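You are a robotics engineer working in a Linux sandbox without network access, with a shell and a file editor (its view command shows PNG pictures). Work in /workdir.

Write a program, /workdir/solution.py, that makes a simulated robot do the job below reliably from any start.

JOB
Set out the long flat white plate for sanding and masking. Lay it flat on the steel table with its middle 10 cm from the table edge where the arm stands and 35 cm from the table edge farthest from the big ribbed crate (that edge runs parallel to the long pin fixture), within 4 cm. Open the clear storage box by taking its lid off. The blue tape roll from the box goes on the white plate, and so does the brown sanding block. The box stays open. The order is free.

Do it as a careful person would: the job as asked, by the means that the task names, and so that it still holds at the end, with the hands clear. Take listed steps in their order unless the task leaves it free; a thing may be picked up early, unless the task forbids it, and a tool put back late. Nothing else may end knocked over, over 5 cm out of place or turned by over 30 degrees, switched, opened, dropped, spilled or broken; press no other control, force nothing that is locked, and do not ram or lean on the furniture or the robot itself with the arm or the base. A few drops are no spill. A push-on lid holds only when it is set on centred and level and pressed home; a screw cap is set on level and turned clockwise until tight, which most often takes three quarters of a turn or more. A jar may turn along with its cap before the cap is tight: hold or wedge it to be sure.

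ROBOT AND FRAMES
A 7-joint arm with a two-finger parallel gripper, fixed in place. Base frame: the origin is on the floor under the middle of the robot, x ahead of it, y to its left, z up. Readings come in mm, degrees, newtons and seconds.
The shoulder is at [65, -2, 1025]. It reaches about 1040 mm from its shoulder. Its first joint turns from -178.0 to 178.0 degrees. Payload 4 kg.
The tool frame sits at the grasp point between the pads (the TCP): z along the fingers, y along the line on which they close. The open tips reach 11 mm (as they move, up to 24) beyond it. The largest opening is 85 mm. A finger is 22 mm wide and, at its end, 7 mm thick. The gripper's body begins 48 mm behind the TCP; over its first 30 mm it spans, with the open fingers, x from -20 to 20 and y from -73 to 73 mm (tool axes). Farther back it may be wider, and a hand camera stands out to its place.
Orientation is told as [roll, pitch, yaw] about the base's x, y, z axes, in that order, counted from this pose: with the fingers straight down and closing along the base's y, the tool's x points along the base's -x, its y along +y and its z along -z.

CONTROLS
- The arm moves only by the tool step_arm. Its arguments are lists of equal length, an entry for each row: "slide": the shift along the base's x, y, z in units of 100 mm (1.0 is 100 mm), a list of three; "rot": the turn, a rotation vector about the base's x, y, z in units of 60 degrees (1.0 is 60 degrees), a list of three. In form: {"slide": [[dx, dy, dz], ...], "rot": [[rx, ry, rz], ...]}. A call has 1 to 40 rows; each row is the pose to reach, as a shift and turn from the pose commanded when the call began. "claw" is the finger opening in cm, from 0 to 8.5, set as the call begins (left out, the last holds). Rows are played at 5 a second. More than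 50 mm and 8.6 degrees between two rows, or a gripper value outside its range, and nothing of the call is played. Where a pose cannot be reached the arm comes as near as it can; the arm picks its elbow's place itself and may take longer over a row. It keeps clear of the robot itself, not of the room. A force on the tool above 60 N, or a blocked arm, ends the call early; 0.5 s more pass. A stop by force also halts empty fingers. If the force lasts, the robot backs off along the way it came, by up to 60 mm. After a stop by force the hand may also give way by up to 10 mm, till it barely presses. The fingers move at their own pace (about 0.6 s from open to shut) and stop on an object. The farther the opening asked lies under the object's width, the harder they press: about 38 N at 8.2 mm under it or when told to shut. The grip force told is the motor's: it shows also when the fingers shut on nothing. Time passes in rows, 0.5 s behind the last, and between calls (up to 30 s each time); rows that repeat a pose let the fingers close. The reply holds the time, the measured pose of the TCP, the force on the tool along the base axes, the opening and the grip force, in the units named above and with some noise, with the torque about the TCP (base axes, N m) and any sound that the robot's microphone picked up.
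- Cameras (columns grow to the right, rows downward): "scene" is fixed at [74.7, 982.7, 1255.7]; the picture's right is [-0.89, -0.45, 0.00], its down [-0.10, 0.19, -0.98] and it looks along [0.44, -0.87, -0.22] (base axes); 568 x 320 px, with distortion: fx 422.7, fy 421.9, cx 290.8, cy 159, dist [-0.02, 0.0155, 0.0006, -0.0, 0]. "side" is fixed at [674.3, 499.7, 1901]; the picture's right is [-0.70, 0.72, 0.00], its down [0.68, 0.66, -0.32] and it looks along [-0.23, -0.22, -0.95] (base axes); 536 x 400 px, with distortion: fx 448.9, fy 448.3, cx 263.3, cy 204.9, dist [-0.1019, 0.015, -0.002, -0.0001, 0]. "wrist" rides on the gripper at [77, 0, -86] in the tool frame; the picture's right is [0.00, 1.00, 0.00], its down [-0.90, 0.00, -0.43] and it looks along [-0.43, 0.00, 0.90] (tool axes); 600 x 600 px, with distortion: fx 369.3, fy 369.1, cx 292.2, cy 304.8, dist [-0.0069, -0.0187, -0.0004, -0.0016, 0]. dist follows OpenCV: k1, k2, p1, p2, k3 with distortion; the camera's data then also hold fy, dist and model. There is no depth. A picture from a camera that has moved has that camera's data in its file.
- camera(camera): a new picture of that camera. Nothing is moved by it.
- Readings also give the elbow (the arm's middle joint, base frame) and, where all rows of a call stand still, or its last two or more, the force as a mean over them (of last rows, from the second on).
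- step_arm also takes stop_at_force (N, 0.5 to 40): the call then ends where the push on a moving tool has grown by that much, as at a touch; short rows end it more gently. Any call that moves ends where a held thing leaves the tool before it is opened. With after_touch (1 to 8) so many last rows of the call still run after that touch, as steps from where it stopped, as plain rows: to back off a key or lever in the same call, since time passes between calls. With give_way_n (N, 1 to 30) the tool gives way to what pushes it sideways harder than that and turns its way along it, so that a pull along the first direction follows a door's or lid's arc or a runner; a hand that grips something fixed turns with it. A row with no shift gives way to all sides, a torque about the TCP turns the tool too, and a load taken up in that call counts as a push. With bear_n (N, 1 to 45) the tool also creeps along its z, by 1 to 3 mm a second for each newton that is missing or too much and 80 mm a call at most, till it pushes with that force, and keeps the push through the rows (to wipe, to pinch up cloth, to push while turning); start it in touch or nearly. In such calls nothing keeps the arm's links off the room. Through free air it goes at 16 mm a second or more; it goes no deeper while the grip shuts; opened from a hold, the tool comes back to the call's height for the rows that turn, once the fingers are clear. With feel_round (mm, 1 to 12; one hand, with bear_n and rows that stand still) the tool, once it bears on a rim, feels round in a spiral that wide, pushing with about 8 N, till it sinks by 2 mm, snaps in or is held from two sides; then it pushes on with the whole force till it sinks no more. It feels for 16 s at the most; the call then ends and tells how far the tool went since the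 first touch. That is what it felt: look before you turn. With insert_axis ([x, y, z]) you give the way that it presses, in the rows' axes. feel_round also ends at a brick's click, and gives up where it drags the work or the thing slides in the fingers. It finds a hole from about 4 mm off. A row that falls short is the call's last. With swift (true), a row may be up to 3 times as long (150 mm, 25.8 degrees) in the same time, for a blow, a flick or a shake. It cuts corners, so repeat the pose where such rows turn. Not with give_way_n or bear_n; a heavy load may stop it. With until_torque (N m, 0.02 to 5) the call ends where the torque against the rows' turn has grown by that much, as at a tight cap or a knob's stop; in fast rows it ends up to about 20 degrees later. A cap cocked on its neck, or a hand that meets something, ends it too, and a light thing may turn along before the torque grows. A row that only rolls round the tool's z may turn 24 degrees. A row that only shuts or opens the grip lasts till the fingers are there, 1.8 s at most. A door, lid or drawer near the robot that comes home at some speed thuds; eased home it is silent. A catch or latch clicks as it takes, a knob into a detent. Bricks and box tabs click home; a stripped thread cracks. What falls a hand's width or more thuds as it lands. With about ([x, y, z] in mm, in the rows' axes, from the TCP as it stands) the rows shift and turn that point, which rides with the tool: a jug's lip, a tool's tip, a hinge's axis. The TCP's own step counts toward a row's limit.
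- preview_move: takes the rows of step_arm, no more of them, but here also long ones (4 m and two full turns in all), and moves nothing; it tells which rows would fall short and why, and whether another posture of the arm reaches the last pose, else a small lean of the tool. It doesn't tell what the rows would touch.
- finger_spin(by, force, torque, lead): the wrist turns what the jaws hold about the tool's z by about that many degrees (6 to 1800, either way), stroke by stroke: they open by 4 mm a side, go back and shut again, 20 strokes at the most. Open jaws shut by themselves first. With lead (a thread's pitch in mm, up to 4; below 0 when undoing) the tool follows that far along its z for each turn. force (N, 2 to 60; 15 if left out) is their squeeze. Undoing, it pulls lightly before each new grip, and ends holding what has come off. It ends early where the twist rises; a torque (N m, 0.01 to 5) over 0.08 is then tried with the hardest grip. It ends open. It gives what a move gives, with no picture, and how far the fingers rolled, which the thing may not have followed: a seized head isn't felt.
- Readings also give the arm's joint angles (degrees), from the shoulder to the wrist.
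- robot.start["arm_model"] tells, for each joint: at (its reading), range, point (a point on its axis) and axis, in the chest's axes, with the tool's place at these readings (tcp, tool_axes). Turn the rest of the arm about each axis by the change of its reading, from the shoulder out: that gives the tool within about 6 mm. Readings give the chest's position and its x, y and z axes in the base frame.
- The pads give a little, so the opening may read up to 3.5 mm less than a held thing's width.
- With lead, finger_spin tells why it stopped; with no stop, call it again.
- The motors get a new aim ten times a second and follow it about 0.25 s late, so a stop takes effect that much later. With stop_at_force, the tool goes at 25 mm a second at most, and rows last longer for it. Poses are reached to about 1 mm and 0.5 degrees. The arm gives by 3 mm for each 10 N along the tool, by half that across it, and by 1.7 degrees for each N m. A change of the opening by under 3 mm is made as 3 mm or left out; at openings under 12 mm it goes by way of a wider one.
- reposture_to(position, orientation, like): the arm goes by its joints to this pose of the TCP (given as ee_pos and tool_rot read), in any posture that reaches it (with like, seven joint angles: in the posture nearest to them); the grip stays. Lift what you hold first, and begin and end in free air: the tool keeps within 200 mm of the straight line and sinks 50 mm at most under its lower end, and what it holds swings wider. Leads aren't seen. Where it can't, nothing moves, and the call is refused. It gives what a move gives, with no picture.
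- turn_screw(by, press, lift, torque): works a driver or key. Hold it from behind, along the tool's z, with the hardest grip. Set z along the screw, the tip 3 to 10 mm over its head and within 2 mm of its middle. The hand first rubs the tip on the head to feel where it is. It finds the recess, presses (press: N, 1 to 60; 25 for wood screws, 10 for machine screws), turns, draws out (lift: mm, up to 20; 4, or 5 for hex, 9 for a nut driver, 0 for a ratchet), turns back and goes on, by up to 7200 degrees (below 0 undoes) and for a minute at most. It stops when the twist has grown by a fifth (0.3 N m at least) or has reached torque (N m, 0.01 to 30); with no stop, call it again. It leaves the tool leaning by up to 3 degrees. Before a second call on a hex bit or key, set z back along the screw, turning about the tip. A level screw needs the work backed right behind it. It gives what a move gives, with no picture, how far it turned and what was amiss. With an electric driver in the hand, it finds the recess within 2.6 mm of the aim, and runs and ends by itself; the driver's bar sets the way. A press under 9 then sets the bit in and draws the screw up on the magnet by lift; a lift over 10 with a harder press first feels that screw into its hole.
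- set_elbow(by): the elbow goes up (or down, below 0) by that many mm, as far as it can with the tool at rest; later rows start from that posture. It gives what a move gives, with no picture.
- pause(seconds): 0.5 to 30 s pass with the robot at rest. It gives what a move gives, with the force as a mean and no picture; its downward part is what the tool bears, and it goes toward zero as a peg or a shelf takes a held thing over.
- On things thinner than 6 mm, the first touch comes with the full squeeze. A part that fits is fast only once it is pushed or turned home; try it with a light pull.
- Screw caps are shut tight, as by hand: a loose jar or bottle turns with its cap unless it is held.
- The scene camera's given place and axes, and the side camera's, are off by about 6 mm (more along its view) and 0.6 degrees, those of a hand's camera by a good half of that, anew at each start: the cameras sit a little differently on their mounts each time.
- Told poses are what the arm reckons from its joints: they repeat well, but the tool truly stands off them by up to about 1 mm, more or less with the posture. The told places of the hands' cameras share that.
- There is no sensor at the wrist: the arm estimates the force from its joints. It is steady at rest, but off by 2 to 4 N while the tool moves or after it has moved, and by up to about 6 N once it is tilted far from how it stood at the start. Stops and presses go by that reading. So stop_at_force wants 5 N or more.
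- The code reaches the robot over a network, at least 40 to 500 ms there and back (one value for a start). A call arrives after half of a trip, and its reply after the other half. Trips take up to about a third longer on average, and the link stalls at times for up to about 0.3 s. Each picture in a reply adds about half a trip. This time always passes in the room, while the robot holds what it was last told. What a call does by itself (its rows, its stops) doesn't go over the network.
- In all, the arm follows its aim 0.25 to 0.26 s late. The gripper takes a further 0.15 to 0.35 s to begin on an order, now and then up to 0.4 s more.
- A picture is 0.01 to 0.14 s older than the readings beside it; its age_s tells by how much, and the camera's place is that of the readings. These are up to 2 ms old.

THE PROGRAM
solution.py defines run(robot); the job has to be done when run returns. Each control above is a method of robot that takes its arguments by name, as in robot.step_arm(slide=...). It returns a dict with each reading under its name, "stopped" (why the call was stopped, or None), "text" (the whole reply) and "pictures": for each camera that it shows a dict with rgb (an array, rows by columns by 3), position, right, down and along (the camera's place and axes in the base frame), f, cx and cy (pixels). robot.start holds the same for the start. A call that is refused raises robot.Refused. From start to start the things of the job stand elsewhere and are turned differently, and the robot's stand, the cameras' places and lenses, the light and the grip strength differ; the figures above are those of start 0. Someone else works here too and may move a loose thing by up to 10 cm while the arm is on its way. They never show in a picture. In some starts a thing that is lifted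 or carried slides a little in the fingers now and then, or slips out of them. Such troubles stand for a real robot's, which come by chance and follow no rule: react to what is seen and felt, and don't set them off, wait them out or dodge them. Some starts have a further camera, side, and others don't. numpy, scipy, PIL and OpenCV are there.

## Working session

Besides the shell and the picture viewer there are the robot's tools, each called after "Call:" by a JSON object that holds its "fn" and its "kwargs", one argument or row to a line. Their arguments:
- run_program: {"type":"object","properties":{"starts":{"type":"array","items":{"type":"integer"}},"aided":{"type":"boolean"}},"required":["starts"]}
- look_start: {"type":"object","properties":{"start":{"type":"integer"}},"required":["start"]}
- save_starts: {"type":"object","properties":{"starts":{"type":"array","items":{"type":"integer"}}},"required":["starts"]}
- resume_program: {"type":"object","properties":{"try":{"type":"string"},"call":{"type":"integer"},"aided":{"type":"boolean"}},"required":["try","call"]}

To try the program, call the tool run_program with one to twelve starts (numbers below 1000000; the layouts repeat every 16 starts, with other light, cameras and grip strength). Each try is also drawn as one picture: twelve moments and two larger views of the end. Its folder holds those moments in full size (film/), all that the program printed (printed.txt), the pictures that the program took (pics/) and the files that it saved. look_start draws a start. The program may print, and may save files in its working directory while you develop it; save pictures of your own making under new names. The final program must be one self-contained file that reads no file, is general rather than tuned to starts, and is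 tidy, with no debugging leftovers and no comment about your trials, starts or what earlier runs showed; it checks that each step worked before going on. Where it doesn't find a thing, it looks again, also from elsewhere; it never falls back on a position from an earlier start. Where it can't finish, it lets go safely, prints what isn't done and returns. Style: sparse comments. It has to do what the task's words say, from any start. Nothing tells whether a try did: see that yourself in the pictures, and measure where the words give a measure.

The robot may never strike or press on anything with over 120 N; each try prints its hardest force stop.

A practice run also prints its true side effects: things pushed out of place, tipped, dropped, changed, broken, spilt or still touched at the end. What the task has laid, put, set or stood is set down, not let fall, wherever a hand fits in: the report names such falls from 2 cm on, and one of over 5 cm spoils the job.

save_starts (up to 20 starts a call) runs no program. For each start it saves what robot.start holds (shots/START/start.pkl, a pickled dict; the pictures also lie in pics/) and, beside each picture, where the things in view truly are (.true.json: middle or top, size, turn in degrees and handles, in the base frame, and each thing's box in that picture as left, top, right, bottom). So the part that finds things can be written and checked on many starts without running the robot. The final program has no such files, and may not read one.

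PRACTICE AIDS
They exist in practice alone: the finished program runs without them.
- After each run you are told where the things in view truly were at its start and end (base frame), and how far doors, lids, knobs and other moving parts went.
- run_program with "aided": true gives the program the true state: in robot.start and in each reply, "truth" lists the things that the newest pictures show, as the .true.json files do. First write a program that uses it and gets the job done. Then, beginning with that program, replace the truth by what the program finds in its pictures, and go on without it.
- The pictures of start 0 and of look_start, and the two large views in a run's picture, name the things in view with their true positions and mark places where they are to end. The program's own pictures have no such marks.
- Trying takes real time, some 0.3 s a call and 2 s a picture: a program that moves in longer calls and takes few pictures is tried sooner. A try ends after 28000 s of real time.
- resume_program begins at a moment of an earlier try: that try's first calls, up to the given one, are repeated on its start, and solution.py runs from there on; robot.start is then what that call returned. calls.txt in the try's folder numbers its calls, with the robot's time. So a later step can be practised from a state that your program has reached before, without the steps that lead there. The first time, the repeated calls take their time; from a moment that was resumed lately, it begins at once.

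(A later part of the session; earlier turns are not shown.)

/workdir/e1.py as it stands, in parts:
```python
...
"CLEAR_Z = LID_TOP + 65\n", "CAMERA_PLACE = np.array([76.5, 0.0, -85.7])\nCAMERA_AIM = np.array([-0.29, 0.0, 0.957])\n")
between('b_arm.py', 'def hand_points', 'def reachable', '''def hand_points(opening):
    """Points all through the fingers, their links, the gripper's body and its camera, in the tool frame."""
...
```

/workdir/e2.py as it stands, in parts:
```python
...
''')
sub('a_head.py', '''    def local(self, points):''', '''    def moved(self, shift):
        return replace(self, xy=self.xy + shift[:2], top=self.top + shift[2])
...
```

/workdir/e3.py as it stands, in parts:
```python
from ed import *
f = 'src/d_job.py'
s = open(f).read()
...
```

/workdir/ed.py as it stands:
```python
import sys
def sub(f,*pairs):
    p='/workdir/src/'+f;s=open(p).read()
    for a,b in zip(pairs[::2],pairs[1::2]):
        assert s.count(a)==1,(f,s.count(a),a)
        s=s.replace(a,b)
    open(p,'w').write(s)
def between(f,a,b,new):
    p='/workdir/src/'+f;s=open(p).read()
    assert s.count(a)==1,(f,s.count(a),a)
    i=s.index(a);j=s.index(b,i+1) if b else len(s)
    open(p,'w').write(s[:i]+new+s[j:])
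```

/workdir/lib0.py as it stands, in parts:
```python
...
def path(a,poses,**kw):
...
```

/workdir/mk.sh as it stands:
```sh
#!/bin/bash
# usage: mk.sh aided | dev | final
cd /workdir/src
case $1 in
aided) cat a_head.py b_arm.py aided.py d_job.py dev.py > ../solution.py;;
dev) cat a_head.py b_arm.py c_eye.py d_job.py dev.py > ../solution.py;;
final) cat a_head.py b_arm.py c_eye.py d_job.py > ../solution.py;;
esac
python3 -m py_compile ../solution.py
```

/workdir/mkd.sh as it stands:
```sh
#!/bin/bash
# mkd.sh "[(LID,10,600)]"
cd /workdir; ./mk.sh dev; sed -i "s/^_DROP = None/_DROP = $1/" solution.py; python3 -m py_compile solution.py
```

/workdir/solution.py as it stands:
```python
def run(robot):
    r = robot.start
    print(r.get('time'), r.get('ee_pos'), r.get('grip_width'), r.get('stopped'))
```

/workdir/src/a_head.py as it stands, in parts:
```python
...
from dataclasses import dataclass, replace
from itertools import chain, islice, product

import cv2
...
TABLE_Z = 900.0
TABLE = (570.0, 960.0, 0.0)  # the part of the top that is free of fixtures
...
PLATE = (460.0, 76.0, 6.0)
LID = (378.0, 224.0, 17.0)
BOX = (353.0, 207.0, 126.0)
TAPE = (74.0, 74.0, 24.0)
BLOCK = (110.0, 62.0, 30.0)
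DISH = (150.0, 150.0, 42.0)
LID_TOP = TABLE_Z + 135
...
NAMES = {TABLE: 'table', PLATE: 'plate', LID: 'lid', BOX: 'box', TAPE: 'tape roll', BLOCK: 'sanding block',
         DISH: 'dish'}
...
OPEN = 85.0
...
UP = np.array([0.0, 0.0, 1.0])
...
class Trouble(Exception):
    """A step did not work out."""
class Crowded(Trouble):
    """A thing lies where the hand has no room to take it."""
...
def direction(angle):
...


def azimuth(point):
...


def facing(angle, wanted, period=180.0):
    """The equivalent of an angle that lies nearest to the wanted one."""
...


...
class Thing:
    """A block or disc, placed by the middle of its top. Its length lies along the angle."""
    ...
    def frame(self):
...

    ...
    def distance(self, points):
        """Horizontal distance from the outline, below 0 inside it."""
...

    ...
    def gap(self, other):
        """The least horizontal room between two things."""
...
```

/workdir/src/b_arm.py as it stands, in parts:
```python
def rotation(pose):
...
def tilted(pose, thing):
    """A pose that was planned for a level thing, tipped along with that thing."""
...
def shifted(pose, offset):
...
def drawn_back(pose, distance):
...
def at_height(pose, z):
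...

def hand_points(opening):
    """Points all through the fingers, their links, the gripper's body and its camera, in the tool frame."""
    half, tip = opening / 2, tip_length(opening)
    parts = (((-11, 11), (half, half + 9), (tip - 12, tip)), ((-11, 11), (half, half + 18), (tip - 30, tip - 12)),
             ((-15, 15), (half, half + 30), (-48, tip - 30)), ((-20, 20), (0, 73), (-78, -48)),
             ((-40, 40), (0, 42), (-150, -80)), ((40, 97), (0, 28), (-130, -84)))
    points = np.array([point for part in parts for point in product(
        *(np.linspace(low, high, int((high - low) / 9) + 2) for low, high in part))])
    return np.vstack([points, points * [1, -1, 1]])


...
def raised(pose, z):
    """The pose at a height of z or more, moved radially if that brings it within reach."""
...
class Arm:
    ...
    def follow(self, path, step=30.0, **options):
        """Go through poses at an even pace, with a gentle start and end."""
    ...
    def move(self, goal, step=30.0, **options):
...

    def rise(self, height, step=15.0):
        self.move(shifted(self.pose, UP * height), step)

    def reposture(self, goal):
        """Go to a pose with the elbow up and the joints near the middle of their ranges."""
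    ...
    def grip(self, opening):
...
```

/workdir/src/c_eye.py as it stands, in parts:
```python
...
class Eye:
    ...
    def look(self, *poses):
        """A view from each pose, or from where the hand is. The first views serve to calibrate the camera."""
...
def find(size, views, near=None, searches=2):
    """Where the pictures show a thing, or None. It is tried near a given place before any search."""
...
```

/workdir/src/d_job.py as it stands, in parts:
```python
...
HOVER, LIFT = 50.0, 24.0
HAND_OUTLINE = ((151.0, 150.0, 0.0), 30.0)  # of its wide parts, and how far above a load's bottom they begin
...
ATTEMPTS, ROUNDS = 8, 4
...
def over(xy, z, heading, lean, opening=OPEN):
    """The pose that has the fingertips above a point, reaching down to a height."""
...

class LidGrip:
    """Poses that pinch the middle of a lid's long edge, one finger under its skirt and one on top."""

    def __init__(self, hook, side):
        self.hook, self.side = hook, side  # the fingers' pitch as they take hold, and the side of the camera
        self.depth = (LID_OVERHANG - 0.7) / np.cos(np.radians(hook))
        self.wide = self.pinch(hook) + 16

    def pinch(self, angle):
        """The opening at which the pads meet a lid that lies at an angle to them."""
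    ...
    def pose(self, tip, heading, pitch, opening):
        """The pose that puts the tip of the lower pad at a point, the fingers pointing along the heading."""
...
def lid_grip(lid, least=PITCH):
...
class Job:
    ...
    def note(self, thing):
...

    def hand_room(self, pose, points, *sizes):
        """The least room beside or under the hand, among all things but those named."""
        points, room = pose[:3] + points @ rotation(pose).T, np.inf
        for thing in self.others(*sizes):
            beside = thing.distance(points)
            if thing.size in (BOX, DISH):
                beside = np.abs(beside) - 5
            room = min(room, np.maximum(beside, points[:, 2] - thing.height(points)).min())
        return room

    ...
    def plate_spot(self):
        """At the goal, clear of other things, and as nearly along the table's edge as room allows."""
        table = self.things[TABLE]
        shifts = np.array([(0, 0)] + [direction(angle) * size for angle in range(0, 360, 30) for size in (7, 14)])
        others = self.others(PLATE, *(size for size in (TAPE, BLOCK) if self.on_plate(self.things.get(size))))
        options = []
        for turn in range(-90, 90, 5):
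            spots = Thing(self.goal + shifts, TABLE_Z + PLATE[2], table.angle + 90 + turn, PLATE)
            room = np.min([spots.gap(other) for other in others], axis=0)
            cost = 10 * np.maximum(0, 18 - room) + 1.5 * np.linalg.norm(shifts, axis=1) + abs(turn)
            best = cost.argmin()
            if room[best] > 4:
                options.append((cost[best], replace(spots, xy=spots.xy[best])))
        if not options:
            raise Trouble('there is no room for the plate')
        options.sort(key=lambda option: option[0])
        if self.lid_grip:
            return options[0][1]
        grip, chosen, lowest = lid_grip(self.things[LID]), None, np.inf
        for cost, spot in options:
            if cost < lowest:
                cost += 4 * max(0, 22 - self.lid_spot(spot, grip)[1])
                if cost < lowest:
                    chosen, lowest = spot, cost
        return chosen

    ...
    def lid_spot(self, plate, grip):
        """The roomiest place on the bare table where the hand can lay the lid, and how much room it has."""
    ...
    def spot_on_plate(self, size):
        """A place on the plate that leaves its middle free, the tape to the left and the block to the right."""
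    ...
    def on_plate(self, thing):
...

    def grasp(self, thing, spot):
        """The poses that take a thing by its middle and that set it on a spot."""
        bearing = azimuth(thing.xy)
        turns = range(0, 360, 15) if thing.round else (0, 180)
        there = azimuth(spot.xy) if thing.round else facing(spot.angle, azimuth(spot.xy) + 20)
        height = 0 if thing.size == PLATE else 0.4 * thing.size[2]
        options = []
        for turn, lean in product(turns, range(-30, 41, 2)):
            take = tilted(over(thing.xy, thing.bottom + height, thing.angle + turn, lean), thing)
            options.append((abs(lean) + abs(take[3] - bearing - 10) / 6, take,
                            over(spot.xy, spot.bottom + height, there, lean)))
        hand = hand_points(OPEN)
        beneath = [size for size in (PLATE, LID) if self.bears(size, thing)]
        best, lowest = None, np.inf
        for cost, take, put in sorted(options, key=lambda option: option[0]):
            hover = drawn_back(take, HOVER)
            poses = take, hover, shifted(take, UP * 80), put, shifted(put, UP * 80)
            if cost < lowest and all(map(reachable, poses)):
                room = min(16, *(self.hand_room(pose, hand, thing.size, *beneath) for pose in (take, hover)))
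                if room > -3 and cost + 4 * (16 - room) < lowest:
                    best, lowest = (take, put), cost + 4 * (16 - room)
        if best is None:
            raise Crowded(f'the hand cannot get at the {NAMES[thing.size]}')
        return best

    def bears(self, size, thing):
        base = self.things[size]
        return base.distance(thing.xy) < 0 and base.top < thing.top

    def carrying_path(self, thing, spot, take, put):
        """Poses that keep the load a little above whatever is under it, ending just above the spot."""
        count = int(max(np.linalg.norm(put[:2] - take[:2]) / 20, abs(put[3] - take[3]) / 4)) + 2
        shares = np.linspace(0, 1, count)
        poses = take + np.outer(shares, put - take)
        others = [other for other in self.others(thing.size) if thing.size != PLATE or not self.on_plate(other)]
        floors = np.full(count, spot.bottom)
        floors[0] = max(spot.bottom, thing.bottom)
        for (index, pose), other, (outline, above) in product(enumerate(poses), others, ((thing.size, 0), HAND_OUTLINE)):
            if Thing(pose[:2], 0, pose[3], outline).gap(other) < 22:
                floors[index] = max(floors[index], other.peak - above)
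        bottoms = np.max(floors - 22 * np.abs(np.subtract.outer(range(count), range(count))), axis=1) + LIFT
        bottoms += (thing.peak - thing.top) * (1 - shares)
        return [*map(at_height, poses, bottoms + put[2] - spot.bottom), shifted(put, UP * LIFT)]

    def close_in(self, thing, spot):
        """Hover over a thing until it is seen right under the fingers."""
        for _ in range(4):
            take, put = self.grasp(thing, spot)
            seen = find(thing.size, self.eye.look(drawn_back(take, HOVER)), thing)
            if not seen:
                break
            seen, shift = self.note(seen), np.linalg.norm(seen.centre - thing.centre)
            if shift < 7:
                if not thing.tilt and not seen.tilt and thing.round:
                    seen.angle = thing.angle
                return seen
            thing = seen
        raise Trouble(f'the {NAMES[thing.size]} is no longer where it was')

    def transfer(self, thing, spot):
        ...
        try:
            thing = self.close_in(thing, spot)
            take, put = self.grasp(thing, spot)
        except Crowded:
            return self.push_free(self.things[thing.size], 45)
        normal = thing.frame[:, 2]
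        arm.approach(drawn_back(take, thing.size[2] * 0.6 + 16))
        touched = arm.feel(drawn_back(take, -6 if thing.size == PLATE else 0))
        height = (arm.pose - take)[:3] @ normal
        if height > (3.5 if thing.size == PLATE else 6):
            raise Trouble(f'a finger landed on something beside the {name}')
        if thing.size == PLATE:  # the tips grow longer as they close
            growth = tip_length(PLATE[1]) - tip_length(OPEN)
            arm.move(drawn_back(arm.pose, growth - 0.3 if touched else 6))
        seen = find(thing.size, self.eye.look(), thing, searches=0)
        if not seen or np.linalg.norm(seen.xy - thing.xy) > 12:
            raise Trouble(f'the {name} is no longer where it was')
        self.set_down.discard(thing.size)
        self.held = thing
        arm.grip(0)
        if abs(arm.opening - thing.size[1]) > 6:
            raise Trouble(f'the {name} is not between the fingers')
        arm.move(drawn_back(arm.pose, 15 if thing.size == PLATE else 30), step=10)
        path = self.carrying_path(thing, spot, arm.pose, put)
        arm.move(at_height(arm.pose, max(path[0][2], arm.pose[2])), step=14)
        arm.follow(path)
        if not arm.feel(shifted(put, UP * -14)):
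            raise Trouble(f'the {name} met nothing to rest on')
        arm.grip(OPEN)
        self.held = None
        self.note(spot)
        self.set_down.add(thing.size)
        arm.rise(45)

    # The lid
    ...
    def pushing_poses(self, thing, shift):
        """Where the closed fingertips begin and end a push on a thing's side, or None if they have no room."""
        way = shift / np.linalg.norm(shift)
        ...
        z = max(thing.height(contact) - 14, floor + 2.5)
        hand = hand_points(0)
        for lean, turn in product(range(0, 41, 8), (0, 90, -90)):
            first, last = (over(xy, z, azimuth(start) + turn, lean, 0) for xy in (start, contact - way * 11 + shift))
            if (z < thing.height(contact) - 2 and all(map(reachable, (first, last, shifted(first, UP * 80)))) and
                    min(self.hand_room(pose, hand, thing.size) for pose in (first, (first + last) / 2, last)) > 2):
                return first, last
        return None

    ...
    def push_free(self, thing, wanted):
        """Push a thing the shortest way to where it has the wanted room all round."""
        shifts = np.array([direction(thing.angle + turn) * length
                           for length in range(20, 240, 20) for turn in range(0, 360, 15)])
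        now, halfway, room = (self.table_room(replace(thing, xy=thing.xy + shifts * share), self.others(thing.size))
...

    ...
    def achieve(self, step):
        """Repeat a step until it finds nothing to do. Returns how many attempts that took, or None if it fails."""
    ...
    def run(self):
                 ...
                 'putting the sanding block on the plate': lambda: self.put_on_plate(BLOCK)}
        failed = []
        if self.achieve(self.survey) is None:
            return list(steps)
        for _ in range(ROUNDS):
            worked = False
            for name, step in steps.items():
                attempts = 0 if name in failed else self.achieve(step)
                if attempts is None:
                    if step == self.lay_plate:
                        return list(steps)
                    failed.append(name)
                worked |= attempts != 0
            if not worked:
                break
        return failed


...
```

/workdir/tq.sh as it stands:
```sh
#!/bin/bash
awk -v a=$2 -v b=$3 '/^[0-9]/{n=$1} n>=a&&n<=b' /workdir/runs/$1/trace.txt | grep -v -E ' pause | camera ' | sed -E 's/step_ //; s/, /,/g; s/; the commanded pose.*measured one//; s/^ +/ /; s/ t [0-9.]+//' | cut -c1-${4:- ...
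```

View /workdir/v/pv.png

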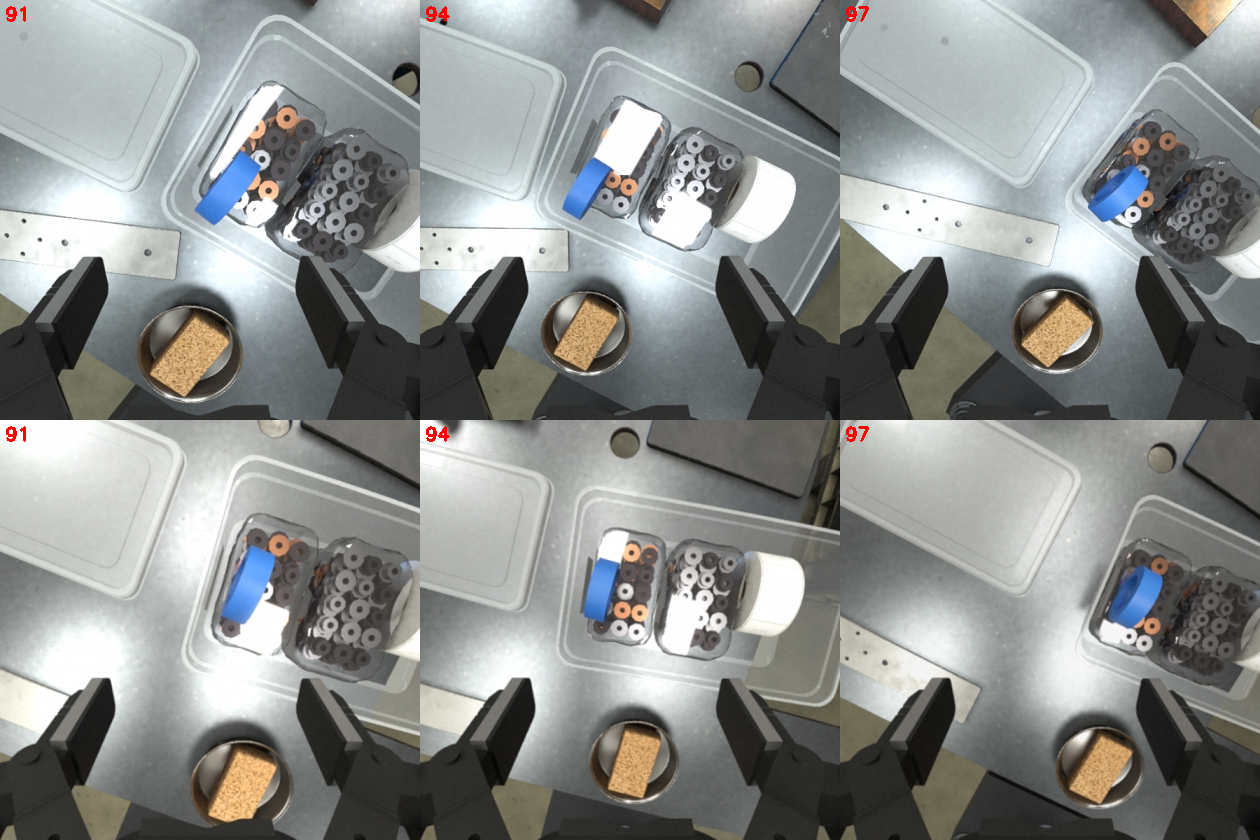

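```bash
cd /workdir && cat > e4.py <<'EOF'
from ed import *
f = 'd_job.py'
between(f, '    def grasp(self', '    def bears(', '''    def grasp(self, thing, spot):
        """The best way to take a thing and set it on a spot: across its middle, or the roll by its wall."""
        bearing = azimuth(thing.xy)
        turns = range(0, 360, 15) if thing.round else (0, 180)
        there = azimuth(spot.xy) if thing.round else facing(spot.angle, azimuth(spot.xy) + 20)
        height = 0 if thing.size == PLATE else 0.4 * thing.size[2]
        pinches = [(0, OPEN, thing.size[1])] + [(side * 31, 40, 14) for side in (-1, 1) if thing.round]
        options = []
        for (aside, opening, width), turn, lean in product(pinches, turns, range(-30, 41, 2)):
            take, put = (over(place.xy + direction(heading + 90) * aside, place.bottom + height, heading, lean, opening)
                         for place, heading in ((thing, thing.angle + turn), (spot, there)))
            grasp = Grasp(tilted(take, thing), put, opening, width)
            options.append((abs(lean) + abs(grasp.take[3] - bearing - 10) / 6 + 2 * abs(aside), grasp))
        beneath = [size for size in (PLATE, LID) if self.bears(size, thing)]
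        best, lowest = None, np.inf
        for cost, grasp in sorted(options, key=lambda option: option[0]):
            poses = grasp.take, drawn_back(grasp.take, HOVER)
            higher = shifted(grasp.take, UP * 80), shifted(grasp.put, UP * 80)
            if cost < lowest and all(map(reachable, (*poses, grasp.put, *higher))):
                room = min(16, *(self.hand_room(pose, grasp.opening, thing.size, *beneath) for pose in poses))
                if room > -3 and cost + 4 * (16 - room) < lowest:
                    best, lowest = grasp, cost + 4 * (16 - room)
        if best is None:
            raise Crowded(f'the hand cannot get at the {NAMES[thing.size]}')
        return best

''')
sub(f, '''class LidGrip:
''', '''class Grasp(NamedTuple):
    take: np.ndarray
    put: np.ndarray
    opening: float
    width: float


class LidGrip:
''',
'''    def hand_room(self, pose, points, *sizes):
        """The least room beside or under the hand, among all things but those named."""
        points, room = pose[:3] + points @ rotation(pose).T, np.inf
''', '''    def hand_room(self, pose, opening, *sizes):
        """The least room beside or under the hand, among all things but those named."""
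        points, room = pose[:3] + hand_points(opening) @ rotation(pose).T, np.inf
''',
'''        hand = hand_points(0)
''', '',
'self.hand_room(pose, hand, thing.size)', 'self.hand_room(pose, 0, thing.size)',
'''            take, put = self.grasp(thing, spot)
            seen = find(thing.size, self.eye.look(drawn_back(take, HOVER)), thing)
''', '''            seen = find(thing.size, self.eye.look(drawn_back(self.grasp(thing, spot).take, HOVER)), thing)
''',
'''            take, put = self.grasp(thing, spot)
        except Crowded:
            return self.push_free(self.things[thing.size], 45)
        normal = thing.frame[:, 2]
''', '''            take, put, opening, width = self.grasp(thing, spot)
        except Crowded:
            return self.push_free(self.things[thing.size], 45)
        if opening < OPEN:
            arm.grip(opening)
''',
"(arm.pose - take)[:3] @ normal", "(arm.pose - take)[:3] @ thing.frame[:, 2]",
"abs(arm.opening - thing.size[1]) > 6", "abs(arm.opening - width) > 6",
'''        arm.follow(path)
''', '''        arm.follow(path, step=30 if thing.size == PLATE else 42)
''',
'''        arm.grip(OPEN)
        self.held = None
        self.note(spot)
        self.set_down.add(thing.size)
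        arm.rise(45)
''', '''        arm.grip(opening)
        self.held = None
        self.note(spot)
        self.set_down.add(thing.size)
        arm.move(shifted(drawn_back(arm.pose, 20), UP * 25), step=15)
        if opening < OPEN:
            arm.grip(OPEN)
''',
'''        for (index, pose), other, (outline, above) in product(enumerate(poses), others, ((thing.size, 0), HAND_OUTLINE)):
            if Thing(pose[:2], 0, pose[3], outline).gap(other) < 22:
''', '''        outlines = (thing.size, 0), HAND_OUTLINE
        for index, other, (outline, above) in product(range(count), others, outlines):
            if Thing(poses[index, :2], 0, poses[index, 3], outline).gap(other) < 22:
''',
'''        shifts = np.array([direction(thing.angle + turn) * length
''', '''        if self.things[BOX].distance(thing.xy) < 0 and thing.bottom < TABLE_Z + BOX[2] - 10:
            raise Trouble(f'the hand cannot get at the {NAMES[thing.size]} in the box')
        shifts = np.array([direction(thing.angle + turn) * length
''',
'''        if self.lid_grip:
            return options[0][1]
''', '''        if self.lid_grip or self.things[LID].top < LID_TOP - 10:
            return options[0][1]
''',
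'''        failed = []
        if self.achieve(self.survey) is None:
            return list(steps)
        for _ in range(ROUNDS):
            worked = False
            for name, step in steps.items():
                attempts = 0 if name in failed else self.achieve(step)
                if attempts is None:
                    if step == self.lay_plate:
                        return list(steps)
                    failed.append(name)
                worked |= attempts != 0
            if not worked:
                break
        return failed
''', '''        failed, worked = [], []
        if self.achieve(self.survey) is None:
            return list(steps)
        for _ in range(ROUNDS):
            worked = []
            for name, step in steps.items():
                attempts = 0 if name in failed else self.achieve(step)
                if attempts is None and step == self.lay_plate:
                    return [name for name in steps if name not in worked]
                if attempts != 0:
                    (worked if attempts else failed).append(name)
            if not worked:
                break
        return failed + worked
''')
sub('b_arm.py', '''def hand_points(opening):''', '''@cache
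def hand_points(opening):''',
'''    def rise(self, height, step=15.0):
        self.move(shifted(self.pose, UP * height), step)

''', '')
sub('a_head.py', '''from itertools import chain, islice, product
''', '''from functools import cache
from itertools import chain, islice, product
from typing import NamedTuple
''')
sub(f, "return [name for name in steps if name not in worked]", "return list(steps)")
EOF
python3 e4.py && grep -n "rise(" src/*.py; ./mkd.sh "[(PLATE,130,520)]" && awk 'length>120{print FILENAME": "FNR": "length}' src/[abcd]_*.py
```

```text
(no output)
```

Call:
{"fn": "run_program", "kwargs": {
  "starts": [0,1,2,3,5,6,8,10,14,17],
  "aided": true
}}

```text
start 0: the program ran to its end; ended at 301 s after 145 calls; force stops 0; side effects: none; picture: runs/030_start0/film.png
truly, at the start (base frame, mm): flat white plate middle [620.0, 206.0, 1038.0], turned 180.0 degrees; bare table strip top [370.0, 245.0, 900.0], turned 180.0 degrees; clear storage box middle [642.0, 211.0, 963.0], turned -174.0 degrees; tape roll middle [651.0, 319.0, 990.0], turned 180.0 degrees; sanding block middle [360.0, 226.0, 933.0], turned 180.0 degrees; steel parts dish middle [360.0, 226.0, 921.0], turned 180.0 degrees
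truly, at the end (base frame, mm): flat white plate middle [344.0, 500.0, 903.0], turned -115.0 degrees; bare table strip top [370.0, 245.0, 900.0], turned 180.0 degrees; clear storage box middle [644.0, 211.0, 963.0], turned -174.0 degrees; tape roll middle [371.0, 552.0, 918.0], turned -177.0 degrees; sanding block middle [313.0, 431.0, 921.0], turned -115.0 degrees; steel parts dish middle [361.0, 226.0, 921.0], turned -179.0 degrees; sealed pack of bushes middle [632.0, 318.0, 941.0], turned -174.0 degrees; sealed pack of bushes middle [644.0, 211.0, 947.0], turned -174.0 degrees
Interrupted: EMULATED the held thing left the tool
Done.

start 1: the program ran to its end; ended at 525 s after 261 calls; force stops 0; side effects: none; picture: runs/030_start1/film.png
truly, at the start (base frame, mm): flat white plate middle [620.0, 232.0, 1038.0], turned 180.0 degrees; bare table strip top [370.0, 295.0, 900.0], turned 180.0 degrees; clear storage box middle [642.0, 237.0, 963.0], turned -174.0 degrees; tape roll middle [651.0, 345.0, 990.0], turned 180.0 degrees; sanding block middle [360.0, 252.0, 933.0], turned 180.0 degrees
truly, at the end (base frame, mm): flat white plate middle [342.0, 547.0, 903.0], turned -60.0 degrees; bare table strip top [370.0, 295.0, 900.0], turned 180.0 degrees; clear storage box middle [643.0, 237.0, 963.0], turned -174.0 degrees; tape roll middle [315.0, 596.0, 918.0], turned -169.0 degrees; sanding block middle [382.0, 481.0, 921.0], turned -60.0 degrees; steel parts dish middle [360.0, 252.0, 921.0], turned -180.0 degrees; sealed pack of bushes middle [631.0, 343.0, 941.0], turned -174.0 degrees; storage box lid middle [567.0, 650.0, 908.0], turned -170.0 degrees; sealed pack of bushes middle [643.0, 237.0, 947.0], turned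 -174.0 degrees
Interrupted: EMULATED the held thing left the tool
Interrupted: the arm fell short of a pose
Interrupted: the arm fell short of a pose
Interrupted: the arm fell short of a pose
Interrupted: the arm fell short of a pose
Done.

start 2: the program ran to its end; ended at 319 s after 151 calls; force stops 0; side effects: none; picture: runs/030_start2/film.png
truly, at the start (base frame, mm): flat white plate middle [620.0, 282.0, 1038.0], turned 180.0 degrees; bare table strip top [370.0, 295.0, 900.0], turned 180.0 degrees; clear storage box middle [642.0, 287.0, 963.0], turned -174.0 degrees; tape roll middle [651.0, 395.0, 990.0], turned 180.0 degrees; sanding block middle [360.0, 302.0, 933.0], turned 180.0 degrees; steel parts dish middle [360.0, 302.0, 921.0], turned 180.0 degrees; storage box lid middle [642.0, 287.0, 1026.0], turned -174.0 degrees; label roll middle [676.0, 206.0, 960.0], turned -174.0 degrees; sealed pack of bushes middle [642.0, 287.0, 947.0], turned -174.0 degrees
truly, at the end (base frame, mm): flat white plate middle [341.0, 559.0, 903.0], turned -55.0 degrees; bare table strip top [370.0, 295.0, 900.0], turned 180.0 degrees; clear storage box middle [643.0, 287.0, 963.0], turned -174.0 degrees; tape roll middle [309.0, 607.0, 918.0], turned -169.0 degrees; sanding block middle [386.0, 500.0, 921.0], turned -55.0 degrees; steel parts dish middle [361.0, 300.0, 921.0], turned 177.0 degrees; sealed pack of bushes middle [631.0, 394.0, 941.0], turned -174.0 degrees; sealed pack of bushes middle [643.0, 287.0, 947.0], turned -174.0 degrees; storage box lid middle [551.0, 704.0, 908.0], turned -160.0 degrees; label roll middle [676.0, 206.0, 961.0], turned -174.0 degrees
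Interrupted: EMULATED the held thing left the tool
Done.

start 3: the program ran to its end; ended at 352 s after 151 calls; force stops 0; side effects: none; picture: runs/030_start3/film.png
truly, at the start (base frame, mm): flat white plate middle [664.0, 180.0, 1038.0], turned 180.0 degrees; bare table strip top [370.0, 345.0, 900.0], turned 180.0 degrees; clear storage box middle [686.0, 185.0, 963.0], turned -174.0 degrees; tape roll middle [695.0, 293.0, 990.0], turned 180.0 degrees; sanding block middle [404.0, 200.0, 933.0], turned 180.0 degrees; steel parts dish middle [404.0, 200.0, 921.0], turned 180.0 degrees; storage box lid middle [686.0, 185.0, 1026.0], turned -174.0 degrees; label roll middle [720.0, 104.0, 960.0], turned -174.0 degrees
truly, at the end (base frame, mm): flat white plate middle [341.0, 598.0, 903.0], turned -90.0 degrees; bare table strip top [370.0, 345.0, 900.0], turned 180.0 degrees; clear storage box middle [687.0, 185.0, 963.0], turned -174.0 degrees; tape roll middle [342.0, 655.0, 918.0], turned -170.0 degrees; sanding block middle [342.0, 523.0, 921.0], turned -90.0 degrees; steel parts dish middle [404.0, 200.0, 921.0], turned 180.0 degrees; storage box lid middle [625.0, 617.0, 908.0], turned -171.0 degrees; sealed pack of bushes middle [676.0, 292.0, 941.0], turned -174.0 degrees
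Interrupted: EMULATED the held thing left the tool
Done.

start 5: the program ran to its end; ended at 326 s after 145 calls; force stops 0; side effects: none; picture: runs/030_start5/film.png
truly, at the start (base frame, mm): flat white plate middle [638.0, 130.0, 1038.0], turned 180.0 degrees; bare table strip top [420.0, 295.0, 900.0], turned 180.0 degrees; clear storage box middle [660.0, 135.0, 963.0], turned -174.0 degrees; tape roll middle [669.0, 243.0, 990.0], turned 180.0 degrees; sanding block middle [378.0, 150.0, 933.0], turned 180.0 degrees; steel parts dish middle [378.0, 150.0, 921.0], turned 180.0 degrees; storage box lid middle [660.0, 135.0, 1026.0], turned -174.0 degrees; sealed pack of bushes middle [660.0, 135.0, 947.0], turned -174.0 degrees; label roll middle [694.0, 54.0, 960.0], turned -174.0 degrees; sealed pack of bushes middle [649.0, 242.0, 941.0], turned -174.0 degrees
truly, at the end (base frame, mm): flat white plate middle [394.0, 551.0, 903.0], turned -90.0 degrees; bare table strip top [420.0, 295.0, 900.0], turned 180.0 degrees; clear storage box middle [661.0, 135.0, 963.0], turned -174.0 degrees; tape roll middle [394.0, 609.0, 918.0], turned -176.0 degrees; sanding block middle [397.0, 477.0, 921.0], turned -90.0 degrees; steel parts dish middle [378.0, 150.0, 921.0], turned 180.0 degrees; storage box lid middle [652.0, 573.0, 908.0], turned -170.0 degrees; sealed pack of bushes middle [649.0, 241.0, 941.0], turned -174.0 degrees
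Interrupted: EMULATED the held thing left the tool
Done.

start 6: the program ran to its end; ended at 306 s after 151 calls; force stops 0; side effects: none; picture: runs/030_start6/film.png
truly, at the start (base frame, mm): flat white plate middle [620.0, 120.0, 1038.0], turned 180.0 degrees; bare table strip top [370.0, 245.0, 900.0], turned 180.0 degrees; clear storage box middle [642.0, 125.0, 963.0], turned -174.0 degrees; tape roll middle [651.0, 233.0, 990.0], turned 180.0 degrees; sanding block middle [360.0, 140.0, 933.0], turned 180.0 degrees; steel parts dish middle [360.0, 140.0, 921.0], turned 180.0 degrees; storage box lid middle [642.0, 125.0, 1026.0], turned -174.0 degrees; sealed pack of bushes middle [631.0, 232.0, 941.0], turned -174.0 degrees; sealed pack of bushes middle [642.0, 125.0, 947.0], turned -174.0 degrees; label roll middle [676.0, 44.0, 960.0], turned -174.0 degrees
truly, at the end (base frame, mm): flat white plate middle [340.0, 501.0, 903.0], turned -90.0 degrees; bare table strip top [370.0, 245.0, 900.0], turned 180.0 degrees; clear storage box middle [643.0, 125.0, 963.0], turned -174.0 degrees; tape roll middle [339.0, 559.0, 918.0], turned -173.0 degrees; sanding block middle [339.0, 426.0, 921.0], turned -90.0 degrees; steel parts dish middle [360.0, 140.0, 921.0], turned 180.0 degrees; sealed pack of bushes middle [631.0, 231.0, 941.0], turned -174.0 degrees; storage box lid middle [638.0, 572.0, 908.0], turned 180.0 degrees
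Interrupted: EMULATED the held thing left the tool
Done.

start 8: the program ran to its end; ended at 293 s after 145 calls; force stops 0; side effects: none; picture: runs/030_start8/film.png
truly, at the start (base frame, mm): flat white plate middle [670.0, 61.0, 1038.0], turned 180.0 degrees; bare table strip top [420.0, 295.0, 900.0], turned 180.0 degrees; clear storage box middle [692.0, 66.0, 963.0], turned -174.0 degrees; tape roll middle [701.0, 174.0, 990.0], turned 180.0 degrees; sanding block middle [410.0, 81.0, 933.0], turned 180.0 degrees; steel parts dish middle [410.0, 81.0, 921.0], turned 180.0 degrees
truly, at the end (base frame, mm): flat white plate middle [391.0, 552.0, 903.0], turned -90.0 degrees; bare table strip top [420.0, 295.0, 900.0], turned 180.0 degrees; clear storage box middle [693.0, 66.0, 963.0], turned -174.0 degrees; tape roll middle [391.0, 609.0, 918.0], turned -175.0 degrees; sanding block middle [391.0, 478.0, 921.0], turned -90.0 degrees; storage box lid middle [705.0, 512.0, 908.0], turned 180.0 degrees; steel parts dish middle [424.0, 83.0, 921.0], turned -168.0 degrees; sealed pack of bushes middle [681.0, 173.0, 941.0], turned -174.0 degrees
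Interrupted: EMULATED the held thing left the tool
Done.

start 10: the program ran to its end; ended at 321 s after 145 calls; force stops 0; side effects: none; picture: runs/030_start10/film.png
truly, at the start (base frame, mm): flat white plate middle [738.0, 130.0, 1038.0], turned 180.0 degrees; bare table strip top [420.0, 295.0, 900.0], turned 180.0 degrees; clear storage box middle [760.0, 135.0, 963.0], turned -174.0 degrees; tape roll middle [769.0, 243.0, 990.0], turned 180.0 degrees; sanding block middle [478.0, 150.0, 933.0], turned 180.0 degrees; steel parts dish middle [478.0, 150.0, 921.0], turned 180.0 degrees; storage box lid middle [760.0, 135.0, 1026.0], turned -174.0 degrees
truly, at the end (base frame, mm): flat white plate middle [390.0, 548.0, 903.0], turned -90.0 degrees; bare table strip top [420.0, 295.0, 900.0], turned 180.0 degrees; clear storage box middle [762.0, 135.0, 963.0], turned -174.0 degrees; tape roll middle [391.0, 605.0, 918.0], turned -176.0 degrees; sanding block middle [390.0, 472.0, 921.0], turned -90.0 degrees; steel parts dish middle [479.0, 150.0, 921.0], turned -179.0 degrees; storage box lid middle [646.0, 568.0, 908.0], turned -180.0 degrees
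Interrupted: EMULATED the held thing left the tool
Done.

start 14: the program ran to its end; ended at 380 s after 179 calls; force stops 0; side effects: none; picture: runs/030_start14/film.png
truly, at the start (base frame, mm): flat white plate middle [620.0, 47.0, 1038.0], turned 180.0 degrees; bare table strip top [370.0, 245.0, 900.0], turned 180.0 degrees; clear storage box middle [642.0, 52.0, 963.0], turned -174.0 degrees; tape roll middle [651.0, 160.0, 990.0], turned 180.0 degrees; sanding block middle [360.0, 67.0, 933.0], turned 180.0 degrees; steel parts dish middle [360.0, 67.0, 921.0], turned 180.0 degrees; storage box lid middle [642.0, 52.0, 1026.0], turned -174.0 degrees; sealed pack of bushes middle [642.0, 52.0, 947.0], turned -174.0 degrees; label roll middle [676.0, -29.0, 960.0], turned -174.0 degrees; sealed pack of bushes middle [631.0, 159.0, 941.0], turned -174.0 degrees
truly, at the end (base frame, mm): flat white plate middle [342.0, 495.0, 903.0], turned -90.0 degrees; bare table strip top [370.0, 245.0, 900.0], turned 180.0 degrees; clear storage box middle [644.0, 52.0, 963.0], turned -174.0 degrees; tape roll middle [343.0, 551.0, 918.0], turned -173.0 degrees; sanding block middle [343.0, 419.0, 921.0], turned -90.0 degrees; steel parts dish middle [360.0, 67.0, 921.0], turned -180.0 degrees; storage box lid middle [661.0, 498.0, 908.0], turned 180.0 degrees; sealed pack of bushes middle [632.0, 159.0, 941.0], turned -174.0 degrees
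Interrupted: EMULATED the held thing left the tool
Interrupted: the arm fell short of a pose
Done.

start 17: the program ran to its end; ended at 341 s after 151 calls; force stops 0; side effects: none; picture: runs/030_start17/film.png
truly, at the start (base frame, mm): flat white plate middle [620.0, 232.0, 1038.0], turned 180.0 degrees; bare table strip top [370.0, 295.0, 900.0], turned 180.0 degrees; clear storage box middle [642.0, 237.0, 963.0], turned -174.0 degrees; tape roll middle [651.0, 345.0, 990.0], turned 180.0 degrees; sanding block middle [360.0, 252.0, 933.0], turned 180.0 degrees; steel parts dish middle [360.0, 252.0, 921.0], turned 180.0 degrees; storage box lid middle [642.0, 237.0, 1026.0], turned -174.0 degrees; label roll middle [676.0, 156.0, 960.0], turned -174.0 degrees
truly, at the end (base frame, mm): flat white plate middle [340.0, 549.0, 903.0], turned -60.0 degrees; bare table strip top [370.0, 295.0, 900.0], turned 180.0 degrees; clear storage box middle [643.0, 237.0, 963.0], turned -174.0 degrees; tape roll middle [312.0, 599.0, 918.0], turned -174.0 degrees; sanding block middle [378.0, 484.0, 921.0], turned -60.0 degrees; steel parts dish middle [360.0, 252.0, 921.0], turned 180.0 degrees; sealed pack of bushes middle [631.0, 344.0, 941.0], turned -174.0 degrees; storage box lid middle [572.0, 647.0, 908.0], turned -172.0 degrees; sealed pack of bushes middle [643.0, 237.0, 947.0], turned -174.0 degrees
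Interrupted: EMULATED the held thing left the tool
Done.
```

```bash
cd /workdir && ./tq.sh 030_start1 31 70 170 | grep -v -E "TRUE (tape|sanding|steel|label|storage|clear)" | sed -E 's/ F \[[^]]*\]//' | head -44; echo; ./tq.sh 030_start14 31 52 170 | grep -v -E "TRUE (tape|sanding|steel|label|storage|clear)" | sed -E 's/ F \[[^]]*\]//'
```

```text
33 transfer:986 26 [439.1,437.9,1044.7] [0,4,-102] w 0.0 q [32,40,-36,56,21,86,17] EMULATED the held thing left the tool 
 TRUE flat white plate (438.0,437.0,931.0) -101.0 7
34 release:1147 3 [439.1,437.9,1044.7] [0,4,-102] w 0.0 q [32,40,-36,56,21,86,17]  
35 <lambda>:1157 7 [438.1,434.9,1089.8] [0,4,-102] w 0.0 q [34,39,-36,48,21,94,18]  
36 stand_off:1136 6 [392.3,382.1,1210.2] [0,4,-102] w 0.0 q [34,32,-38,38,20,111,19]  
37 stand_off:1137 3 [392.0,381.4,1210.0] [0,4,-102] w 85.3 q [34,32,-38,38,20,111,19]  
38 stand_off:1138 repos 0 [375.0,362.2,1300.1] [0,24,-131] w 85.3 q [54,10,7,53,-2,93,1]  
39 seek:795 2 [404.4,397.6,1266.5] [0,18,-131] w 85.3 q [52,21,7,43,-3,99,2]  
 FIND plate 1 439,435,933 a79 s-7 b2 q0.93 err 1,-2,-1 tilt 1 4.0s
42 seek:801 3 [461.0,345.1,1217.8] [0,18,-139] w 85.3 q [46,18,9,56,-4,88,3]  
45 seek:801 6 [347.2,445.0,1217.8] [0,18,-123] w 85.3 q [58,18,2,56,-1,88,0]  
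 FIND plate 2 439,436,934 a79 s-7 b1 q0.94 err 1,-2,0 tilt 0 0.8s
48 close_in:947 12 [384.4,380.2,1099.3] [0,-13,-101] w 85.3 q [54,37,3,46,5,109,29]  
49 close_in:947 15 [442.3,448.3,989.0] [-1,-14,-101] w 85.3 q [53,54,2,32,4,106,29]  
 FIND plate 1 439,436,934 a79 s-7 b-0 q0.97 err 1,-1,-0 tilt 0 0.5s
52 transfer:967 4 [439.5,443.2,958.6] [0,-13,-101] w 85.3 q [53,52,2,42,4,97,28]  
53 transfer:968 7 [439.4,436.4,933.6] [0,-13,-101] w 85.3 q [53,52,2,48,4,92,28]  
54 transfer:974 1 [439.4,437.9,939.1] [0,-13,-101] w 85.3 q [53,52,2,47,4,93,28]  
 FIND plate 1 439,437,934 a79 s-7 b-0 q0.76 err 1,-1,-0 tilt 0 0.7s
57 transfer:980 3 [439.0,437.9,938.9] [0,-13,-101] w 76.2 q [53,52,2,47,4,94,28]  
58 transfer:983 2 [439.9,442.1,954.2] [0,-13,-101] w 76.2 q [53,52,2,43,5,96,28]  
 TRUE flat white plate (440.0,441.0,946.0) -101.0 7
59 transfer:985 11 [440.4,440.9,1067.0] [1,-12,-101] w 76.2 q [53,54,2,19,5,118,30]  
 TRUE flat white plate (440.0,439.0,1059.0) -101.0 6
60 transfer:986 13 [439.7,440.4,1067.2] [1,-12,-101] w 76.2 q [53,53,4,19,4,118,30]  [('out of reach,approached as far as the arm can','row 1 (row 1: jo
61 release:1147 3 [439.8,440.4,1066.9] [1,-12,-101] w 76.2 q [53,53,4,19,4,118,30]  
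62 release:1150 36 [439.1,440.2,939.2] [0,-13,-101] w 76.2 q [55,51,8,48,0,92,30] TOUCH 
 TRUE flat white plate (439.0,439.0,931.0) -101.0 7
63 release:1154 3 [439.1,440.3,939.3] [1,-12,-101] w 85.3 q [55,51,8,48,0,92,30]  
64 <lambda>:1157 7 [440.3,450.3,983.2] [1,-12,-101] w 85.3 q [55,52,8,38,0,101,30]  
65 stand_off:1136 8 [440.1,449.6,1059.2] [1,-12,-101] w 85.3 q [54,55,8,17,0,118,31]  [('out of reach,approached as far as the arm can','row 4 (row 4: joi
66 seek:795 3 [393.9,395.6,1099.5] [1,-12,-101] w 85.3 q [56,38,7,43,2,109,30]  
67 seek:795 14 [405.5,400.2,1158.4] [0,18,-131] w 85.3 q [56,16,10,69,-4,77,3]  
 FIND plate 1 440,438,932 a79 s-7 b3 q0.97 err 1,-1,-1 tilt 0 0.3s
70 seek:801 3 [462.0,348.9,1216.9] [0,18,-139] w 85.3 q [48,19,14,55,-6,89,4]  

33 transfer:986 22 [471.4,286.3,1044.6] [0,0,-132] w 0.0 q [22,29,-21,71,10,82,5] EMULATED the held thing left the tool 
 TRUE flat white plate (467.0,289.0,927.0) -134.0 7
34 release:1147 3 [471.4,286.3,1044.5] [0,0,-132] w 0.0 q [22,29,-21,71,10,82,5]  
35 <lambda>:1157 7 [471.5,286.0,1090.0] [0,0,-132] w 0.0 q [23,28,-21,64,10,90,6]  
36 stand_off:1136 6 [438.4,262.7,1210.0] [0,0,-132] w 0.0 q [25,24,-21,46,9,110,7]  
37 stand_off:1137 3 [438.4,263.0,1209.9] [0,0,-132] w 85.3 q [25,25,-21,46,9,110,7]  
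38 stand_off:1138 repos 0 [454.4,273.6,1299.8] [0,24,-145] w 85.3 q [42,10,10,53,-3,93,2]  
39 seek:795 2 [427.3,256.2,1266.5] [0,18,-145] w 85.3 q [42,8,9,60,-2,94,1]  
 FIND plate 1 467,286,929 a46 s-5 b-7 q0.94 err 0,-3,-1 tilt 2 4.4s
42 seek:801 3 [465.5,195.0,1213.4] [0,18,-154] w 85.3 q [36,6,13,72,-2,84,2]  
45 seek:801 6 [380.9,316.9,1213.1] [0,18,-136] w 85.3 q [47,6,2,72,0,84,0]  
 FIND plate 2 467,287,930 a46 s-6 b-6 q0.94 err -0,-3,-0 tilt 1 0.7s
48 close_in:947 12 [374.3,230.7,1099.3] [7,-23,-136] w 85.3 q [46,27,7,66,6,110,7]  
49 close_in:947 18 [478.9,308.9,983.5] [7,-24,-136] w 85.3 q [43,51,6,44,4,108,8]  
 FIND plate 1 467,289,931 a47 s-5 b-6 q0.95 err -0,-0,1 tilt 1 0.5s
52 transfer:967 3 [473.1,299.0,955.7] [6,-23,-135] w 85.3 q [43,49,6,52,4,101,8]  
```

```bash
cd /workdir && cat > e5.py <<'EOF'
from ed import *
f = 'd_job.py'
between(f, '    def carrying_path(', '    def close_in(', '''    def carrying_path(self, thing, spot, take, put):
        """Poses that keep the load a little above whatever is under it, ending just above the spot."""
        steps = np.arange(int(max(np.linalg.norm(put[:2] - take[:2]) / 20, abs(put[3] - take[3]) / 4)) + 2)
        shares = steps / steps[-1]
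        poses = take + np.outer(shares, put - take)
        others = [other for other in self.others(thing.size) if thing.size != PLATE or not self.on_plate(other)]
        floors = np.where(steps, spot.bottom, max(spot.bottom, thing.bottom))
        for other, (outline, above) in product(others, ((thing.size, 0), HAND_OUTLINE)):
            gaps = np.array([Thing(pose[:2], 0, pose[3], outline).gap(other) for pose in poses])
            margins = np.minimum(max(gaps[0], 0) + 6 * steps, max(gaps[-1], 0) + 6 * steps[::-1]) - 2
            floors = np.maximum(floors, np.where(gaps < np.minimum(margins, 22), other.peak - above, 0))
        bottoms = np.max(floors - 22 * np.abs(np.subtract.outer(steps, steps)), axis=1) + LIFT
        poses[:, 2] = bottoms + (thing.peak - thing.top) * (1 - shares) + put[2] - spot.bottom
        return [*(raised(pose, pose[2]) for pose in poses), shifted(put, UP * LIFT)]

''')
sub(f, "arm.move(at_height(arm.pose, max(path[0][2], arm.pose[2])), step=14)\n        arm.follow(path, step", "arm.move(raised(arm.pose, path[0][2]), step=14)\n        arm.follow(path[1:], step")
EOF
python3 e5.py && cat > t10.py <<'EOF'
exec(open('ev.py').read())
L={0:(642,211,240,850),1:(642,237,240,900),2:(642,287,240,900),3:(686,185,240,950),4:(642,60,240,900),5:(660,135,290,900),6:(642,125,240,850),7:(589,185,240,900),8:(692,66,290,900),9:(642,260,240,950),10:(760,135,290,900),11:(693,85,240,850),12:(642,220,240,900),13:(642,194,240,900),14:(642,52,240,850),15:(642,199,240,850)}
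class R: start={}
for k,(x,y,ex,ey) in L.items():
    j=Job(R());A=lambda *a:np.array(a,float)
    for t in (Thing(A(ex,ey),900,0,TABLE),Thing(A(x-22,y-5),1041,0,PLATE),Thing(A(x,y),1035,96,LID),Thing(A(x,y),1026,96,BOX),Thing(A(x-282,y+15),942,0,DISH),Thing(A(x-282,y+15),948,0,BLOCK)): j.note(t)
    out=[]
    for size in (PLATE,TAPE,BLOCK):
        if size==TAPE:
            g=lid_grip(j.things[LID]);j.note(j.lid_spot(j.things[PLATE],g)[0]);j.note(Thing(A(x+9,y+108),1002,0,TAPE))
        t=j.things[size];spot=j.plate_spot() if size==PLATE else j.spot_on_plate(size)
        g=j.grasp(t,spot);P=np.array(j.carrying_path(t,spot,drawn_back(g.take,15 if size==PLATE else 30),g.put))
        h=P[:,2]-g.put[2];d=np.linalg.norm(P[:,:2]-g.put[:2],axis=1)
        out.append('%s lean %d o%d h@d '%(NAMES[size][:5],g.take[4],g.opening)+' '.join('%d@%d'%(np.interp(q,d[-2::-1],h[-2::-1]),q) for q in (0,30,60,120)))
        j.note(spot)
    print(k,' | '.join(out))
EOF
python3 t10.py
```

```text
0 plate lean 2 o85 h@d 43@0 69@30 73@60 130@120 | tape  lean 16 o85 h@d 24@0 24@30 27@60 95@120 | sandi lean 0 o85 h@d 24@0 30@30 36@60 60@120
1 plate lean 4 o85 h@d 44@0 72@30 72@60 125@120 | tape  lean 16 o85 h@d 24@0 24@30 24@60 30@120 | sandi lean 0 o85 h@d 24@0 24@30 24@60 60@120
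2 plate lean 8 o85 h@d 49@0 71@30 71@60 128@120 | tape  lean 18 o85 h@d 24@0 24@30 24@60 53@120 | sandi lean 0 o85 h@d 24@0 30@30 60@60 60@120
3 plate lean 8 o85 h@d 23@0 23@30 25@60 65@120 | tape  lean 16 o85 h@d 24@0 24@30 24@60 25@120 | sandi lean 0 o85 h@d 24@0 24@30 24@60 25@120
4 plate lean 0 o85 h@d 24@0 24@30 24@60 24@120 | tape  lean 16 o85 h@d 24@0 24@30 24@60 24@120 | sandi lean 0 o85 h@d 24@0 24@30 24@60 24@120
5 plate lean 2 o85 h@d 23@0 23@30 25@60 69@120 | tape  lean 16 o85 h@d 24@0 24@30 24@60 24@120 | sandi lean 0 o85 h@d 24@0 24@30 24@60 26@120
6 plate lean 0 o85 h@d 24@0 55@30 66@60 73@120 | tape  lean 16 o85 h@d 24@0 24@30 24@60 24@120 | sandi lean 0 o85 h@d 24@0 24@30 24@60 35@120
7 plate lean 0 o85 h@d 24@0 56@30 69@60 129@120 | tape  lean 16 o85 h@d 24@0 24@30 24@60 51@120 | sandi lean 0 o85 h@d 24@0 24@30 24@60 59@120
8 plate lean 4 o85 h@d 24@0 24@30 24@60 24@120 | tape  lean 16 o85 h@d 24@0 24@30 24@60 24@120 | sandi lean 0 o85 h@d 24@0 24@30 24@60 24@120
9 plate lean 6 o85 h@d 44@0 66@30 72@60 90@120 | tape  lean 16 o85 h@d 24@0 24@30 24@60 30@120 | sandi lean 0 o85 h@d 24@0 24@30 27@60 60@120
10 plate lean 18 o85 h@d 24@0 24@30 24@60 66@120 | tape  lean 30 o85 h@d 24@0 24@30 24@60 24@120 | sandi lean 0 o85 h@d 24@0 24@30 24@60 24@120
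11 plate lean 6 o85 h@d 24@0 24@30 24@60 66@120 | tape  lean 16 o85 h@d 24@0 24@30 24@60 24@120 | sandi lean 0 o85 h@d 24@0 24@30 24@60 25@120
12 plate lean 2 o85 h@d 43@0 65@30 71@60 108@120 | tape  lean 16 o85 h@d 24@0 24@30 24@60 52@120 | sandi lean 0 o85 h@d 24@0 24@30 30@60 60@120
13 plate lean 2 o85 h@d 43@0 65@30 66@60 86@120 | tape  lean 16 o85 h@d 24@0 24@30 24@60 26@120 | sandi lean 0 o85 h@d 24@0 24@30 24@60 60@120
14 plate lean 0 o85 h@d 24@0 24@30 24@60 45@120 | tape  lean 16 o85 h@d 24@0 24@30 24@60 24@120 | sandi lean 0 o85 h@d 24@0 24@30 24@60 24@120
15 plate lean 2 o85 h@d 43@0 65@30 72@60 129@120 | tape  lean 16 o85 h@d 24@0 24@30 26@60 92@120 | sandi lean 0 o85 h@d 24@0 30@30 30@60 60@120
```

```bash
cd /workdir && ./mkd.sh "[(LID,150,640)]"
```

```text
(no output)
```

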